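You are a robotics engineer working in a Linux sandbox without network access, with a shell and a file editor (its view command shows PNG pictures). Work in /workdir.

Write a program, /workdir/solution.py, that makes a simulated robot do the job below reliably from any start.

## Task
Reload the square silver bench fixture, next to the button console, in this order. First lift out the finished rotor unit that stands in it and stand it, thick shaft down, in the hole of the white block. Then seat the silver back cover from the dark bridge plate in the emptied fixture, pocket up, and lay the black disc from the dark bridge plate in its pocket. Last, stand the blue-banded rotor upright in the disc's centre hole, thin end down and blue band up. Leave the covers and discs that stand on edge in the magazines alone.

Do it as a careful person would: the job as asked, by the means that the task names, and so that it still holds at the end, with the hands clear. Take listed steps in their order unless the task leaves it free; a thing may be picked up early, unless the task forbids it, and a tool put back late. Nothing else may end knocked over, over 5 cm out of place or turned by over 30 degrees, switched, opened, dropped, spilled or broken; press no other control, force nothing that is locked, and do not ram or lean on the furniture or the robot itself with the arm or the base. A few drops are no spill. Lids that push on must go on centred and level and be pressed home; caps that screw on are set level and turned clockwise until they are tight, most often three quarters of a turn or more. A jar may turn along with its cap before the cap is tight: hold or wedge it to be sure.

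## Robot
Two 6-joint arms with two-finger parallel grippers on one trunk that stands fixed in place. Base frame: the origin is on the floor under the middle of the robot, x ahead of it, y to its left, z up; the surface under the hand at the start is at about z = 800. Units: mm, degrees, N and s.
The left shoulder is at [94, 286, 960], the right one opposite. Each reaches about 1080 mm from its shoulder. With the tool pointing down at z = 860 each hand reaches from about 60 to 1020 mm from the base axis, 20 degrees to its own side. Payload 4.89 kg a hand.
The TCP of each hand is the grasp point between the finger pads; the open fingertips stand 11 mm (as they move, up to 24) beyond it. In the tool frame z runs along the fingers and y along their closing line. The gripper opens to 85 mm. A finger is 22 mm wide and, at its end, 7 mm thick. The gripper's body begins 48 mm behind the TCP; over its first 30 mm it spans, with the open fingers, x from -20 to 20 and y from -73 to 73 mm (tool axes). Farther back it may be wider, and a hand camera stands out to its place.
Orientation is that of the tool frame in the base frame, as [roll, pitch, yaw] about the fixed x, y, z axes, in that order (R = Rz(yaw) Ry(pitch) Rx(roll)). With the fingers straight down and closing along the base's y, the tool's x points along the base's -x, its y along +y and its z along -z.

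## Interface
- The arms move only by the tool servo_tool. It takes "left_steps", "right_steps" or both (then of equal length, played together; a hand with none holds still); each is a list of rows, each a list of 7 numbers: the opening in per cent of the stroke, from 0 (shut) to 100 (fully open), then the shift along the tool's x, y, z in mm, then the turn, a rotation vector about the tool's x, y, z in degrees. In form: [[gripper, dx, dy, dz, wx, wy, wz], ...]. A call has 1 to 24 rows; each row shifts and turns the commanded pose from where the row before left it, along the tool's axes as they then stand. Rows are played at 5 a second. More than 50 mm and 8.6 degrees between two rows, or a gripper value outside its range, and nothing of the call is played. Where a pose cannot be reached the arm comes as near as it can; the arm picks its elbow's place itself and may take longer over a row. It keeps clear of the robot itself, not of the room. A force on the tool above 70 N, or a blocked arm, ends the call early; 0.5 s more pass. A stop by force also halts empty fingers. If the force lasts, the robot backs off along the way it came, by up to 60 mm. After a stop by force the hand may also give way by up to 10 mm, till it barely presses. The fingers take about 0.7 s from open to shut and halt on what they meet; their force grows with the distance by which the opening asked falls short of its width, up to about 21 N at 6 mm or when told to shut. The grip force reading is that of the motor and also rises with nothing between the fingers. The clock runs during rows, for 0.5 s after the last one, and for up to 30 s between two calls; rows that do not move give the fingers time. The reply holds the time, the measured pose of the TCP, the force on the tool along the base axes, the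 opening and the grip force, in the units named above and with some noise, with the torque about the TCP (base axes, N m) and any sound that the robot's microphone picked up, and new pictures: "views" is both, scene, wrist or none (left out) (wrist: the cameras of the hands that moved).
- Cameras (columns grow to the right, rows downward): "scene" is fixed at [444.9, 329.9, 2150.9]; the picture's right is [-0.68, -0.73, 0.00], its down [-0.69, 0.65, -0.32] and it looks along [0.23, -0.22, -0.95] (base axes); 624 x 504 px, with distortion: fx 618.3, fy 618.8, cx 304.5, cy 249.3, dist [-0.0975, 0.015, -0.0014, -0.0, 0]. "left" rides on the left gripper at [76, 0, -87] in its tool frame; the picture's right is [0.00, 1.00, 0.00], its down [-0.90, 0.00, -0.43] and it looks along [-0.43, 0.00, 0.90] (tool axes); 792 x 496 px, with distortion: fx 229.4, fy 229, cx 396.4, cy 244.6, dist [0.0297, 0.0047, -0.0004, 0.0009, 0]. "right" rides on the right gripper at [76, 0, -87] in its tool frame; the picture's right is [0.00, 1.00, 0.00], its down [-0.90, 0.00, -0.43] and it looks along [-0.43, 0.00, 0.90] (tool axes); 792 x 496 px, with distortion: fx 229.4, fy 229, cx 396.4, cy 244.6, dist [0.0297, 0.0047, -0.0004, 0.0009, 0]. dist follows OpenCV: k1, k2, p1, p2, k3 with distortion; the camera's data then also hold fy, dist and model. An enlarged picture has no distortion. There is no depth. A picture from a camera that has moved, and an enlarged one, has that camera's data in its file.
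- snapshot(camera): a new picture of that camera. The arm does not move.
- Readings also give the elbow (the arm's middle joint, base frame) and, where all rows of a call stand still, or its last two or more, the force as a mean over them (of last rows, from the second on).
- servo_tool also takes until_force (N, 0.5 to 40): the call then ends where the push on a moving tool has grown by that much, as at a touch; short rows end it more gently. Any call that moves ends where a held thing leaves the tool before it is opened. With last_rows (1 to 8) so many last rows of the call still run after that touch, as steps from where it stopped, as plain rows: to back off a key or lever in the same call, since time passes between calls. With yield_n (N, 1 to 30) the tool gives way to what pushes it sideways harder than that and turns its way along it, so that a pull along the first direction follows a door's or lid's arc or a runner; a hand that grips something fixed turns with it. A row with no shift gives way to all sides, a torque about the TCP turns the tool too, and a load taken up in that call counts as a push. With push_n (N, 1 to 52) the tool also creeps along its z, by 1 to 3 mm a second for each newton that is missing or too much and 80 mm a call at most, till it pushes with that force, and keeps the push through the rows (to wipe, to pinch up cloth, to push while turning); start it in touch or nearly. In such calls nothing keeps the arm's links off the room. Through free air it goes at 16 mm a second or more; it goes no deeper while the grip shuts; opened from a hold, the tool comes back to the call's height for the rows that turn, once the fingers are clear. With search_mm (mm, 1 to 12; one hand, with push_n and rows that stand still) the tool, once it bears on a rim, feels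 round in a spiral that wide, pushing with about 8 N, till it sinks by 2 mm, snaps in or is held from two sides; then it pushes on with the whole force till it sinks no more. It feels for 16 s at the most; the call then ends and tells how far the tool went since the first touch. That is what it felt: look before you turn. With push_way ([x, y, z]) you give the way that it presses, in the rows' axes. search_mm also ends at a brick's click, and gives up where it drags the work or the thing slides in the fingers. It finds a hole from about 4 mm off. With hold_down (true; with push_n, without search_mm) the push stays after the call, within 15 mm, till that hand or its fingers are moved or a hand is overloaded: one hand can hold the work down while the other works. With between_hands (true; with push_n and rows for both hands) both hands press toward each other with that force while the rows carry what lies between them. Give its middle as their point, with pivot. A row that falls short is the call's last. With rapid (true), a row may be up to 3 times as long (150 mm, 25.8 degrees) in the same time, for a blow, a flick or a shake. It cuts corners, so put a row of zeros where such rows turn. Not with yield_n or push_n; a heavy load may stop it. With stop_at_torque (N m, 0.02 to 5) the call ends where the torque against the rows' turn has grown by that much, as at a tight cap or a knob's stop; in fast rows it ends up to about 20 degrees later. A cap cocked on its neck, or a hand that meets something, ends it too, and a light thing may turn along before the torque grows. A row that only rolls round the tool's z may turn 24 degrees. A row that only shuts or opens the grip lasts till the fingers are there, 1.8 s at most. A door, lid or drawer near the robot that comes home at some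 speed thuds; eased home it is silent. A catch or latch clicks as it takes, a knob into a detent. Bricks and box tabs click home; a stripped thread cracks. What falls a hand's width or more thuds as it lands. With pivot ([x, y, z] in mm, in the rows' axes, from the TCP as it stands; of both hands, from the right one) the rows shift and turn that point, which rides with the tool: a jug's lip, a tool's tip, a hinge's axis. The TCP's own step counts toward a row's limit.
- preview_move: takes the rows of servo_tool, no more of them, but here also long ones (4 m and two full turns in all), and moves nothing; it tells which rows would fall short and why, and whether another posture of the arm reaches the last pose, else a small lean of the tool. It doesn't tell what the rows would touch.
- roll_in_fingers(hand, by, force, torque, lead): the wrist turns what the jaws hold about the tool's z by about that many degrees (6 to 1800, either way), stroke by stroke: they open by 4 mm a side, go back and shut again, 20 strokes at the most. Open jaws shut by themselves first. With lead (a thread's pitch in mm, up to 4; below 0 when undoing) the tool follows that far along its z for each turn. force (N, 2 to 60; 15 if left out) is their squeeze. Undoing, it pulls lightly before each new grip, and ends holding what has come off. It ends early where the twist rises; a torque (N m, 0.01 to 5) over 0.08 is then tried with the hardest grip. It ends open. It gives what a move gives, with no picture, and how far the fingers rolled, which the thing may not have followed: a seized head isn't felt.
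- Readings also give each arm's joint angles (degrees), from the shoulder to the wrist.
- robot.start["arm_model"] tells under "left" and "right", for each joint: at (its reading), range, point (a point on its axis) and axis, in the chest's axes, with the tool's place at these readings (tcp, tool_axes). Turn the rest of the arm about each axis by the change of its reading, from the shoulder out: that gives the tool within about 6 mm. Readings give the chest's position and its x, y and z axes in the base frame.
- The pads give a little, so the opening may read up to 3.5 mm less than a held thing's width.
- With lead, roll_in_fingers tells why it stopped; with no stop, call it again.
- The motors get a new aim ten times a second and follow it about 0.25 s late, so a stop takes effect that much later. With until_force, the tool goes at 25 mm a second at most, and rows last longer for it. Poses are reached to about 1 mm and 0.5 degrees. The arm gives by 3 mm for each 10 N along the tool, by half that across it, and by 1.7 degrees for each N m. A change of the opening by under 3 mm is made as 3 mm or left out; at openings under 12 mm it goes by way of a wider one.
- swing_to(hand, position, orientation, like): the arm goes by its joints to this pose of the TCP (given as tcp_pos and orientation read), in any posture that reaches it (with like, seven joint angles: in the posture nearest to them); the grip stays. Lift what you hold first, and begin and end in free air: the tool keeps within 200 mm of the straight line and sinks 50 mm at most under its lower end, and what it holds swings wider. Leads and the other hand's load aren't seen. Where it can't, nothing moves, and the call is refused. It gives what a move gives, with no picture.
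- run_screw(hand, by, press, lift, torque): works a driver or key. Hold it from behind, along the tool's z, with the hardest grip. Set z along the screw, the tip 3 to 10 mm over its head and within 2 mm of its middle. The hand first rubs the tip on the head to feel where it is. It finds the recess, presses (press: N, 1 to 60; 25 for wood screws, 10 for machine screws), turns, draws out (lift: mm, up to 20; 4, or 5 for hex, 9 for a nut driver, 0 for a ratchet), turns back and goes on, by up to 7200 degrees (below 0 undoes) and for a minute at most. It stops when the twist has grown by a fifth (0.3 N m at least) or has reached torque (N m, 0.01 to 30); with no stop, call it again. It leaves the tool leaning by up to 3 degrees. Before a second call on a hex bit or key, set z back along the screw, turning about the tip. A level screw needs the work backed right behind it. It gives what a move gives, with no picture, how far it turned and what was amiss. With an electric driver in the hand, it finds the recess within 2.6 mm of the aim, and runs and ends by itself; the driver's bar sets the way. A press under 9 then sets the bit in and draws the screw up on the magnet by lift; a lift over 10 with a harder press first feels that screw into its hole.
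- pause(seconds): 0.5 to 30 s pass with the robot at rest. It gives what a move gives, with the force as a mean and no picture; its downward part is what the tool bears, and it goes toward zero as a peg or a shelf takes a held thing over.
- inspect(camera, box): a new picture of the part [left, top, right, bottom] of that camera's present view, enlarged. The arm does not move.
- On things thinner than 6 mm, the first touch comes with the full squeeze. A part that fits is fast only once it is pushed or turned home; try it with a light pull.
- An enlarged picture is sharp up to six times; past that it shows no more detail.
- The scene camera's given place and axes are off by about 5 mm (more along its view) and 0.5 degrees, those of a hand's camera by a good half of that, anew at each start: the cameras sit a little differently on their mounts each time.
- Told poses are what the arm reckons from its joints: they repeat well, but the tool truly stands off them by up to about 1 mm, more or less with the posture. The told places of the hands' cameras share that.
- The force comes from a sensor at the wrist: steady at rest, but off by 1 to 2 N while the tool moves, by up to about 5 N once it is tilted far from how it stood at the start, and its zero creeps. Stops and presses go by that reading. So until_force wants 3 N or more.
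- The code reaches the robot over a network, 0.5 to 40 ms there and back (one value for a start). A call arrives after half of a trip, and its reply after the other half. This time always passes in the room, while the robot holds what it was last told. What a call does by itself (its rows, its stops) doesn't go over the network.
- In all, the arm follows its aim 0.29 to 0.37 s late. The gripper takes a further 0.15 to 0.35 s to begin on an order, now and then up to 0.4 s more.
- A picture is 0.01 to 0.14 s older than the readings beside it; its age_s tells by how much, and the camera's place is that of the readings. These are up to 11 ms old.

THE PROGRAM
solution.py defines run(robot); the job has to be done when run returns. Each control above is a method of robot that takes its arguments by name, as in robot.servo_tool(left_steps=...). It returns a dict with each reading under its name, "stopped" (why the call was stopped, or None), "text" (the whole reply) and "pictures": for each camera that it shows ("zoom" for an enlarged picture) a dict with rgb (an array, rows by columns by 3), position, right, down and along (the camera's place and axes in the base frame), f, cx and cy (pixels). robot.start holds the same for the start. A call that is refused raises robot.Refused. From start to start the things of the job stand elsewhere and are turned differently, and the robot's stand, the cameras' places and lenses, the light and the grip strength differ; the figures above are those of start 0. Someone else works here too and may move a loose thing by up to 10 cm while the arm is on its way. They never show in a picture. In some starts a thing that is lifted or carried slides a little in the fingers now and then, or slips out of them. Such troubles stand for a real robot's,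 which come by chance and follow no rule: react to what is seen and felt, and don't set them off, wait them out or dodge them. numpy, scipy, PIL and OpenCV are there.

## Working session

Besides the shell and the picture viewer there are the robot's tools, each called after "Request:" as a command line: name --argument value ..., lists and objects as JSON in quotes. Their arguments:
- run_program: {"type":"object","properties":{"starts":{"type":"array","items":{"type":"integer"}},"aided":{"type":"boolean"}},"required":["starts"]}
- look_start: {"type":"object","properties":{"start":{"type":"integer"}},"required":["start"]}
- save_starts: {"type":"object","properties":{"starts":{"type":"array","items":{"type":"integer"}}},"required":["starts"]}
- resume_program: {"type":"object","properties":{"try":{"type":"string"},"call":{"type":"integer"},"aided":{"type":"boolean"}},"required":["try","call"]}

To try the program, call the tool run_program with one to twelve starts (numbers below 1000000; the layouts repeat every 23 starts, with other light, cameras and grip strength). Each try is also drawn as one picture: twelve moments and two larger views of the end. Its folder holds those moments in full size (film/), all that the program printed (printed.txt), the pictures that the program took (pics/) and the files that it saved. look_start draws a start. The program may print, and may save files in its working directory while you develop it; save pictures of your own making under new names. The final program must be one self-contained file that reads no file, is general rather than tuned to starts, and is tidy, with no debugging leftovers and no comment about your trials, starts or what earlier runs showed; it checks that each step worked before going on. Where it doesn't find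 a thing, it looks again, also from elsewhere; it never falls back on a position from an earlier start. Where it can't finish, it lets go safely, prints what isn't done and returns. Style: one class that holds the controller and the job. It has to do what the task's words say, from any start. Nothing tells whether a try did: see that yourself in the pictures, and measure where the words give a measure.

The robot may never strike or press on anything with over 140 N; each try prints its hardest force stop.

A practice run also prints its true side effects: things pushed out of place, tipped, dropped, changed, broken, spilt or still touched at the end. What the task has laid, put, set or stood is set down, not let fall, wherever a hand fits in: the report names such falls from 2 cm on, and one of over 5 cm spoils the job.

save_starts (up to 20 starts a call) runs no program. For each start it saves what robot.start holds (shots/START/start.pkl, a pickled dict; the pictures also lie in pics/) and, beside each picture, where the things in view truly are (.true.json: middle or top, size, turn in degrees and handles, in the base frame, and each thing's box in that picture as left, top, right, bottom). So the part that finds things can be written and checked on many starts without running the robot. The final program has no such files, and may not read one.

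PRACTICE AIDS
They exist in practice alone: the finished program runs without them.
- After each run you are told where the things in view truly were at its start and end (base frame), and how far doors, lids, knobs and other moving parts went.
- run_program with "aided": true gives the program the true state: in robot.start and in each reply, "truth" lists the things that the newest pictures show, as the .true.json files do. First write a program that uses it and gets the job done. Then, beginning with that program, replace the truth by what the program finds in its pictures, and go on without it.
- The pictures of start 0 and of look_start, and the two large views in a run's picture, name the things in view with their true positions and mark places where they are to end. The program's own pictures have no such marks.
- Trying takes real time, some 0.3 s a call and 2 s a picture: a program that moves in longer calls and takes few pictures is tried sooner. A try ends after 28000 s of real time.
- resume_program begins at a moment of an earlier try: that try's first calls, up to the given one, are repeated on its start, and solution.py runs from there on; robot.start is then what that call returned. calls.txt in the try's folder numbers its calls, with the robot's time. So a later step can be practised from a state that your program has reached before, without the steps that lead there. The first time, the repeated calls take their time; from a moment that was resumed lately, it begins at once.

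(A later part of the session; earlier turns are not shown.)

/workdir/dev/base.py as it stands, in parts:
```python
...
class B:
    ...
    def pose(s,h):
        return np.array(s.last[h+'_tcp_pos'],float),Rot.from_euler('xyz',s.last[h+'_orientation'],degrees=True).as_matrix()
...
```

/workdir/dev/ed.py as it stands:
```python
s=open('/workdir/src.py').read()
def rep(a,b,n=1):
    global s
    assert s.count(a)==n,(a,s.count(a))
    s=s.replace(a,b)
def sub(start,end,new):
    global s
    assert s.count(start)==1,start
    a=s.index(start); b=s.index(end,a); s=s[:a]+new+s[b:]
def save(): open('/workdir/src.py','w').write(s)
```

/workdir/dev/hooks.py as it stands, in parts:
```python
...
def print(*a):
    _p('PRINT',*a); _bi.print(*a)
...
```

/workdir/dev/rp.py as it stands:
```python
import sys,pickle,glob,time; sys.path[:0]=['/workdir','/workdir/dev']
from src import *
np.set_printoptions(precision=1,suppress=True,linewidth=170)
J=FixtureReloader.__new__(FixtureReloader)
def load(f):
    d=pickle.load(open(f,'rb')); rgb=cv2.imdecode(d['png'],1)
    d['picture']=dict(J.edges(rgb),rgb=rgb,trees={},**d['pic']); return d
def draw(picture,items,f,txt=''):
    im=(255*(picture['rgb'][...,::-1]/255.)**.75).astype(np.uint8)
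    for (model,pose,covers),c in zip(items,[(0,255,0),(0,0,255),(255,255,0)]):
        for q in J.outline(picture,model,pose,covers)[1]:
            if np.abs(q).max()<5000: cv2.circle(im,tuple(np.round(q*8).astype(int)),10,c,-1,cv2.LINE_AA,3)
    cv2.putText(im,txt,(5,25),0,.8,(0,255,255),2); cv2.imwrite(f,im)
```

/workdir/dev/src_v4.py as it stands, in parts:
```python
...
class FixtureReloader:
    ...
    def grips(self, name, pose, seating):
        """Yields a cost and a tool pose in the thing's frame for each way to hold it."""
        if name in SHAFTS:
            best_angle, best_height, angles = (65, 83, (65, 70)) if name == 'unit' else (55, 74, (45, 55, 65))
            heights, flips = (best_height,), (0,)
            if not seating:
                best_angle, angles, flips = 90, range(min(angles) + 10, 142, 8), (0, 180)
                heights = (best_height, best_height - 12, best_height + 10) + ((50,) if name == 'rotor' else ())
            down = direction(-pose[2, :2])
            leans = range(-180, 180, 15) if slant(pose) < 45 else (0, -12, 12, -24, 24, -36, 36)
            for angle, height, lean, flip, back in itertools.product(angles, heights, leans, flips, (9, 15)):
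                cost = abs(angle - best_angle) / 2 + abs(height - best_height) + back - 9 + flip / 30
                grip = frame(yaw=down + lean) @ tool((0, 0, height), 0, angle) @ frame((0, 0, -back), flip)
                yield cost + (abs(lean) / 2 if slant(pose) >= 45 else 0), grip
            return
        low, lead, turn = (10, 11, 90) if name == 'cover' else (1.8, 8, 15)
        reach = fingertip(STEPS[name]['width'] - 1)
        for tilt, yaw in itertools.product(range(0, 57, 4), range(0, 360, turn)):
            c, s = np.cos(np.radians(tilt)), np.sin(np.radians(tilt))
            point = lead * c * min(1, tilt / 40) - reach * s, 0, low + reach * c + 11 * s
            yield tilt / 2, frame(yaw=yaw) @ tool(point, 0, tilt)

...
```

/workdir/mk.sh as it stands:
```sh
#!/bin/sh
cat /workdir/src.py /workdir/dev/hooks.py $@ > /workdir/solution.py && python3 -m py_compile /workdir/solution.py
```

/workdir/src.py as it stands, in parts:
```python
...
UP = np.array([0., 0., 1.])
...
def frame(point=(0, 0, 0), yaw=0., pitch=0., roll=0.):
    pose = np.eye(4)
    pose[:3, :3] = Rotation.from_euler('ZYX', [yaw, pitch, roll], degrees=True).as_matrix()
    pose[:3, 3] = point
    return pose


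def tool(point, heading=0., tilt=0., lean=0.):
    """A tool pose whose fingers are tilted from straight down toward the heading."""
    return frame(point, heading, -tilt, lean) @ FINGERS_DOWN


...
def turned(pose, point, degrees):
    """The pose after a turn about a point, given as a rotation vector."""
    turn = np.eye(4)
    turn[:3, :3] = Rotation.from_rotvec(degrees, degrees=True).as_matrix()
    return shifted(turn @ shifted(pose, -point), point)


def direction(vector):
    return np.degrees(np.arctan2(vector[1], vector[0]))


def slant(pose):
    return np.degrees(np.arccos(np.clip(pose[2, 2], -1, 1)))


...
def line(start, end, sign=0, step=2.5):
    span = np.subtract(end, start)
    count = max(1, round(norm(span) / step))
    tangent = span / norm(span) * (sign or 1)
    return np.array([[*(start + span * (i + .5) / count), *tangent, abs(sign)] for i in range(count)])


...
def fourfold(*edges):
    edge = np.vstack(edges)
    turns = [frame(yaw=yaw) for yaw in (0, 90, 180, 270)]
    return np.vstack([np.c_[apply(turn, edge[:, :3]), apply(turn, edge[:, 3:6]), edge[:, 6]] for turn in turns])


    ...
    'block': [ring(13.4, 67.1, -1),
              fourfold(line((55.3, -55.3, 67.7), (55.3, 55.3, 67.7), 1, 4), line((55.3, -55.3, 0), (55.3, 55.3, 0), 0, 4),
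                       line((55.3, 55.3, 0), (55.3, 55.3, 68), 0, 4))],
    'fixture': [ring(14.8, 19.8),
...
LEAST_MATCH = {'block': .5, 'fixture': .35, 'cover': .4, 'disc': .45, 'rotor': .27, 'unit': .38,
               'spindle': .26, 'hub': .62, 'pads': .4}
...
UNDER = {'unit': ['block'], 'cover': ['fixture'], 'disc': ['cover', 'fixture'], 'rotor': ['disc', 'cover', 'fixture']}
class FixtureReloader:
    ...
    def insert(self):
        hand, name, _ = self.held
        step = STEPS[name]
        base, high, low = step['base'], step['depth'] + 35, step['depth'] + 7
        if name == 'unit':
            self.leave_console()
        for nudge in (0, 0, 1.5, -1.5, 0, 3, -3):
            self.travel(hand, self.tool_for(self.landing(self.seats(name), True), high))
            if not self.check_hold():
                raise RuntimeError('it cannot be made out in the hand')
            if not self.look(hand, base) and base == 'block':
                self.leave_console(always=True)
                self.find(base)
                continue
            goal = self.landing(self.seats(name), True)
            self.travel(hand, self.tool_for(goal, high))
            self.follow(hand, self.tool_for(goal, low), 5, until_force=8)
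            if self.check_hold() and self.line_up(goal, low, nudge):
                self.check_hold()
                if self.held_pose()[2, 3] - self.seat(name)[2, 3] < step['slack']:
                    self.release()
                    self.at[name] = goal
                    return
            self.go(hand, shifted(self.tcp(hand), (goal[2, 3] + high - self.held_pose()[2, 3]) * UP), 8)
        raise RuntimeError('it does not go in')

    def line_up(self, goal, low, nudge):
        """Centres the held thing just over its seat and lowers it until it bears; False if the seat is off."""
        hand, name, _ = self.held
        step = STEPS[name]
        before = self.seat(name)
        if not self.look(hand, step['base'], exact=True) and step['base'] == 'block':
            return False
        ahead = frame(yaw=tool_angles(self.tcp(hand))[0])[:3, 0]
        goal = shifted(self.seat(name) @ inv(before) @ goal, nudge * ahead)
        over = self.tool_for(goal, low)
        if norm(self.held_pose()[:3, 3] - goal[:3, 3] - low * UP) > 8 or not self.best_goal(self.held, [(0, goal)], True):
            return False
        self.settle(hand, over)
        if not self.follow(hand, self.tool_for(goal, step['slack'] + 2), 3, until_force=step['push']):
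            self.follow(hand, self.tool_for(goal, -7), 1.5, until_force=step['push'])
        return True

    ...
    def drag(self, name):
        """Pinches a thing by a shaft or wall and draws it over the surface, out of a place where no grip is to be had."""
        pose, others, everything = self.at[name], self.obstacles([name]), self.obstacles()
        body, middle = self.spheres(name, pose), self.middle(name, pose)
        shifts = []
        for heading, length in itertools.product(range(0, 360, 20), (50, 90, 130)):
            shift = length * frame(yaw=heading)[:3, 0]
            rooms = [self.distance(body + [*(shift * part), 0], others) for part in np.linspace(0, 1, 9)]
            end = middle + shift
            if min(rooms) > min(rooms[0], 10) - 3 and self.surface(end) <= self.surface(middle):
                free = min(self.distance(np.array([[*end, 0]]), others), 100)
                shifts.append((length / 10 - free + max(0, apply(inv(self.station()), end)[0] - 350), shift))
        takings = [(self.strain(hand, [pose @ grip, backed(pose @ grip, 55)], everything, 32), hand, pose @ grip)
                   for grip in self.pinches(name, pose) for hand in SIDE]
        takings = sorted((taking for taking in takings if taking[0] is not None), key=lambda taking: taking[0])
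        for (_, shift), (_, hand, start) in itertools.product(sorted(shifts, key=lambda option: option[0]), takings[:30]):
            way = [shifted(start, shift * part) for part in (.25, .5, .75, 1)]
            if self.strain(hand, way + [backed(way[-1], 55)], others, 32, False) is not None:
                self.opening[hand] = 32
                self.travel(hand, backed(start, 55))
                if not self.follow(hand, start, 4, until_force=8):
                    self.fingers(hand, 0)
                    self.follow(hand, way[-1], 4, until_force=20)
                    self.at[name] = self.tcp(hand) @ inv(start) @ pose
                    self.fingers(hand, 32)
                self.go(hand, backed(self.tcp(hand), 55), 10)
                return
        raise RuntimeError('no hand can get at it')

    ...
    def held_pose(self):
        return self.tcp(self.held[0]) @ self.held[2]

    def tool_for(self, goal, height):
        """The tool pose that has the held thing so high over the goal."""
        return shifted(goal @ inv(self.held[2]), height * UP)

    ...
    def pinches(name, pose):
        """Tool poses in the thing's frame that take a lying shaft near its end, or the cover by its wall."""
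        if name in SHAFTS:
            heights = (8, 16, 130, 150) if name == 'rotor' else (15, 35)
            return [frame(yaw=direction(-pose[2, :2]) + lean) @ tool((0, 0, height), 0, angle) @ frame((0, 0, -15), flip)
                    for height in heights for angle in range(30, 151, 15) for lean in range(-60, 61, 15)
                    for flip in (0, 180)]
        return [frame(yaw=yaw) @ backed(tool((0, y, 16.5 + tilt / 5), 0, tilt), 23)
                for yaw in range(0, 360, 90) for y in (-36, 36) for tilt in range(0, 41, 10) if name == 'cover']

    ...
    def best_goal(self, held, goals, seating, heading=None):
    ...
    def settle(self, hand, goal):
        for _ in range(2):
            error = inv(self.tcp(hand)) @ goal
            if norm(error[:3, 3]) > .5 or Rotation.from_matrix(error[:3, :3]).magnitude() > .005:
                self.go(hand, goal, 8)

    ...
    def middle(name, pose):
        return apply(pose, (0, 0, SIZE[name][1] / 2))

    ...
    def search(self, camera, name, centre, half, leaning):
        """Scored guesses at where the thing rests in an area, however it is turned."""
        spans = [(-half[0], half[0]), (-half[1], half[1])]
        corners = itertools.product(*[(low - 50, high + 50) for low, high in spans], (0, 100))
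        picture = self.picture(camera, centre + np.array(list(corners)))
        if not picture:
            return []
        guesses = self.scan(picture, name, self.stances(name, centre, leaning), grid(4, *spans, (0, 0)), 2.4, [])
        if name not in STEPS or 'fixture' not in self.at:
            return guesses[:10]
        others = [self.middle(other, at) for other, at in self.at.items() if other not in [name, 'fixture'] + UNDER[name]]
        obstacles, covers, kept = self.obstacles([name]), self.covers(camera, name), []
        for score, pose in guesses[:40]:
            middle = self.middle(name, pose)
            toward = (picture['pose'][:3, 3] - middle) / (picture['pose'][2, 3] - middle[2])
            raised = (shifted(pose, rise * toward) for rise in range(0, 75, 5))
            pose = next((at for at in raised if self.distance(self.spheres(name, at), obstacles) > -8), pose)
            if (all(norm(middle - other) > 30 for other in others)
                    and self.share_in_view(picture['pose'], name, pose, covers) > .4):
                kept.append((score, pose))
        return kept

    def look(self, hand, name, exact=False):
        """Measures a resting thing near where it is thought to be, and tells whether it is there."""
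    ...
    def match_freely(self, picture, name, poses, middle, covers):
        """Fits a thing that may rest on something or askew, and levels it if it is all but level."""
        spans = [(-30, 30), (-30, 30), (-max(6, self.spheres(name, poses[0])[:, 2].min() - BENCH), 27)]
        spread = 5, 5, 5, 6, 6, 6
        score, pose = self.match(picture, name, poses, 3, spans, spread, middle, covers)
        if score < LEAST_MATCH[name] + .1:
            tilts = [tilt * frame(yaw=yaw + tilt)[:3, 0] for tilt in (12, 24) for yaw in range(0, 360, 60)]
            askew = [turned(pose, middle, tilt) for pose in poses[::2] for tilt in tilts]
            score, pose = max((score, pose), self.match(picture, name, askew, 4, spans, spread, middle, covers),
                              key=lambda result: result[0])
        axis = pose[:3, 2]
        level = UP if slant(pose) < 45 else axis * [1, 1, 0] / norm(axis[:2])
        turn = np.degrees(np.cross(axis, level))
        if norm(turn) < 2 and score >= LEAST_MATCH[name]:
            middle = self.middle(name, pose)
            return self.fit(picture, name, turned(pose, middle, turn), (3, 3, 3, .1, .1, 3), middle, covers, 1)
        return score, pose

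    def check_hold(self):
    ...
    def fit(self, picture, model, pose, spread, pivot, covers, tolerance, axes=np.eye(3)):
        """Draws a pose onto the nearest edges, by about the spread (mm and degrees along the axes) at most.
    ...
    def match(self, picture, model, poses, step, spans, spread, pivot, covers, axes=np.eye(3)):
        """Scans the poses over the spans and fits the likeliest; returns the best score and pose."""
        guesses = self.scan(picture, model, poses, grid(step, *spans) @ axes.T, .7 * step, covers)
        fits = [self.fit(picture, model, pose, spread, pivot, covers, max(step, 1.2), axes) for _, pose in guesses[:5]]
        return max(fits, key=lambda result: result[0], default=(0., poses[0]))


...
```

View /workdir/pics/m.png

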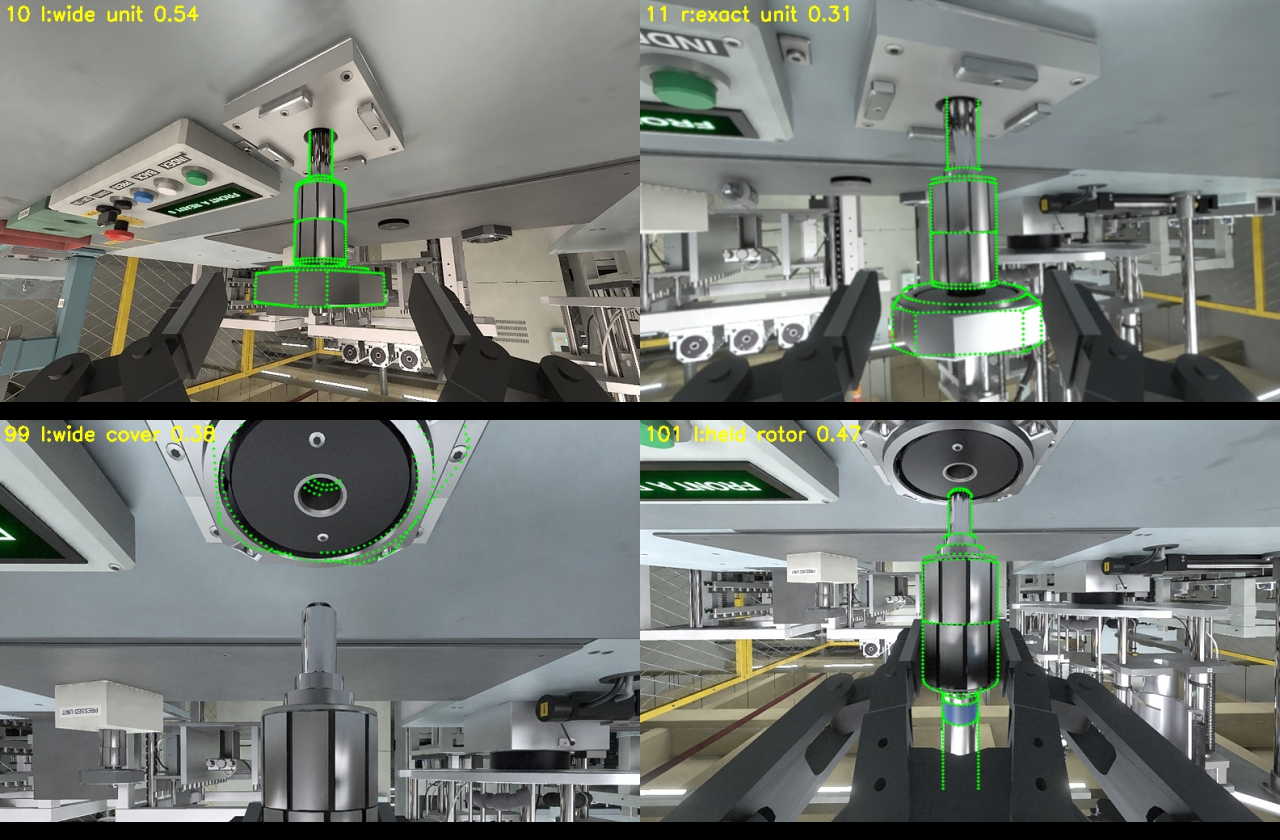

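```bash
cd /workdir; cat > dev/lv.py <<'E'
from rp import *
import re
for d in sorted(glob.glob('/workdir/runs/02[1-7]_*')):
    try: L=open(d+'/log.txt').read().splitlines()
    except: continue
    for l in L:
        m=re.match(r'\s+\[(\d+)\] t\d+ ([lr]):wide (unit|rotor|cover|disc) ([\d.]+) at .* err \[(.*)\] tilt ([\d.]+)/(\w+)',l)
        if not m or m[7]=='None' or float(m[4])<LEAST_MATCH[m[3]]: continue
        t=float(m[6]); off=min(t,abs(t-90))
        tt=float(m[7]); toff=min(tt,abs(tt-90))
        if not (1.5<off<7 or 1.5<toff<7): continue
        D=load(d+'/m%s.pkl'%m[1]); name=m[3]; score,pose=D['result']; covers=D['args'][6]
        axis=pose[:3,2]; level=UP if slant(pose)<45 else axis*[1,1,0]/norm(axis[:2])
        turn=np.degrees(np.cross(axis,level)); mid=J.middle(name,pose)
        s2,p2=J.fit(D['picture'],name,turned(pose,mid,turn),(3,3,3,.1,.1,3),mid,covers,1)
        print(d[-11:],m[1],name,'free %.2f tilt %.1f true %s levelled %.2f'%(score,t,m[7],s2))
E
cd dev; python3 lv.py
```

```text
021_start23 018 unit free 0.49 tilt 1.8 true 0 levelled 0.48
021_start26 010 unit free 0.51 tilt 1.8 true 0 levelled 0.53
/026_start0 036 rotor free 0.58 tilt 1.6 true 0 levelled 0.53
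027_start30 048 cover free 0.57 tilt 1.9 true 0 levelled 0.53
027_start31 010 unit free 0.54 tilt 2.1 true 0 levelled 0.52
027_start31 022 unit free 0.53 tilt 2.7 true 0 levelled 0.46
027_start31 046 cover free 0.56 tilt 1.9 true 0 levelled 0.52
027_start31 075 unit free 0.51 tilt 1.9 true 0 levelled 0.47
027_start32 066 cover free 0.57 tilt 1.6 true 0 levelled 0.59
027_start33 010 unit free 0.52 tilt 2.2 true 0 levelled 0.49
027_start34 046 cover free 0.71 tilt 4.1 true 4 levelled 0.47
```

```bash
cd /workdir/dev; python3 - <<'E'
from ed import *
import ed
ed.rep("""        if norm(turn) < 2 and score >= LEAST_MATCH[name]:
            middle = self.middle(name, pose)
            return self.fit(picture, name, turned(pose, middle, turn), (3, 3, 3, .1, .1, 3), middle, covers, 1)
        return score, pose
""","""        if norm(turn) < 4 and score >= LEAST_MATCH[name]:
            middle = self.middle(name, pose)
            levelled = self.fit(picture, name, turned(pose, middle, turn), (3, 3, 3, .1, .1, 3), middle, covers, 1)
            if levelled[0] > max(.85 * score, LEAST_MATCH[name]):
                return levelled
        return score, pose
""")
ed.rep("if not self.look(hand, base) and base == 'block':","if base == 'block' and not self.look(hand, base):")
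ed.rep("""              fourfold(line((55.3, -55.3, 67.7), (55.3, 55.3, 67.7), 1, 4), line((55.3, -55.3, 0), (55.3, 55.3, 0), 0, 4),
                       line((55.3, 55.3, 0), (55.3, 55.3, 68), 0, 4))],""","""              fourfold(line((55.3, -55.3, 67.7), (55.3, 55.3, 67.7), 1, 4),
                       line((55.3, -55.3, 0), (55.3, 55.3, 0), 0, 4), line((55.3, 55.3, 0), (55.3, 55.3, 68), 0, 4))],""")
ed.rep("""        if norm(self.held_pose()[:3, 3] - goal[:3, 3] - low * UP) > 8 or not self.best_goal(self.held, [(0, goal)], True):
            return False
        self.settle(hand, over)
""","""        astray = norm(self.held_pose()[:3, 3] - goal[:3, 3] - low * UP) > 8
        if astray or not self.best_goal(self.held, [(0, goal)], True):
            return False
        self.settle(hand, self.tool_for(goal, low))
""")
ed.rep("        over = self.tool_for(goal, low)\n","")
ed.rep('''"""Pinches a thing by a shaft or wall and draws it over the surface, out of a place where no grip is to be had."""''','''"""Pinches a thing by a shaft or wall and draws it out of a place where no grip is to be had."""''')
ed.rep("""        for (_, shift), (_, hand, start) in itertools.product(sorted(shifts, key=lambda option: option[0]), takings[:30]):
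""","""        shifts.sort(key=lambda option: option[0])
        for (_, shift), (_, hand, start) in itertools.product(shifts, takings[:30]):
""")
ed.rep("""            return [frame(yaw=direction(-pose[2, :2]) + lean) @ tool((0, 0, height), 0, angle) @ frame((0, 0, -15), flip)
""","""            down = direction(-pose[2, :2])
            return [frame(yaw=down + lean) @ tool((0, 0, height), 0, angle) @ frame((0, 0, -15), flip)
""")
ed.rep("""        others = [self.middle(other, at) for other, at in self.at.items() if other not in [name, 'fixture'] + UNDER[name]]
""","""        others = [self.middle(other, at) for other, at in self.at.items()
                  if other not in [name, 'fixture'] + UNDER[name]]
""")
ed.save()
E
cd ..; awk 'length>120{print FILENAME": "FNR": "length}' src.py; ./mk.sh
```

```text
(no output)
```

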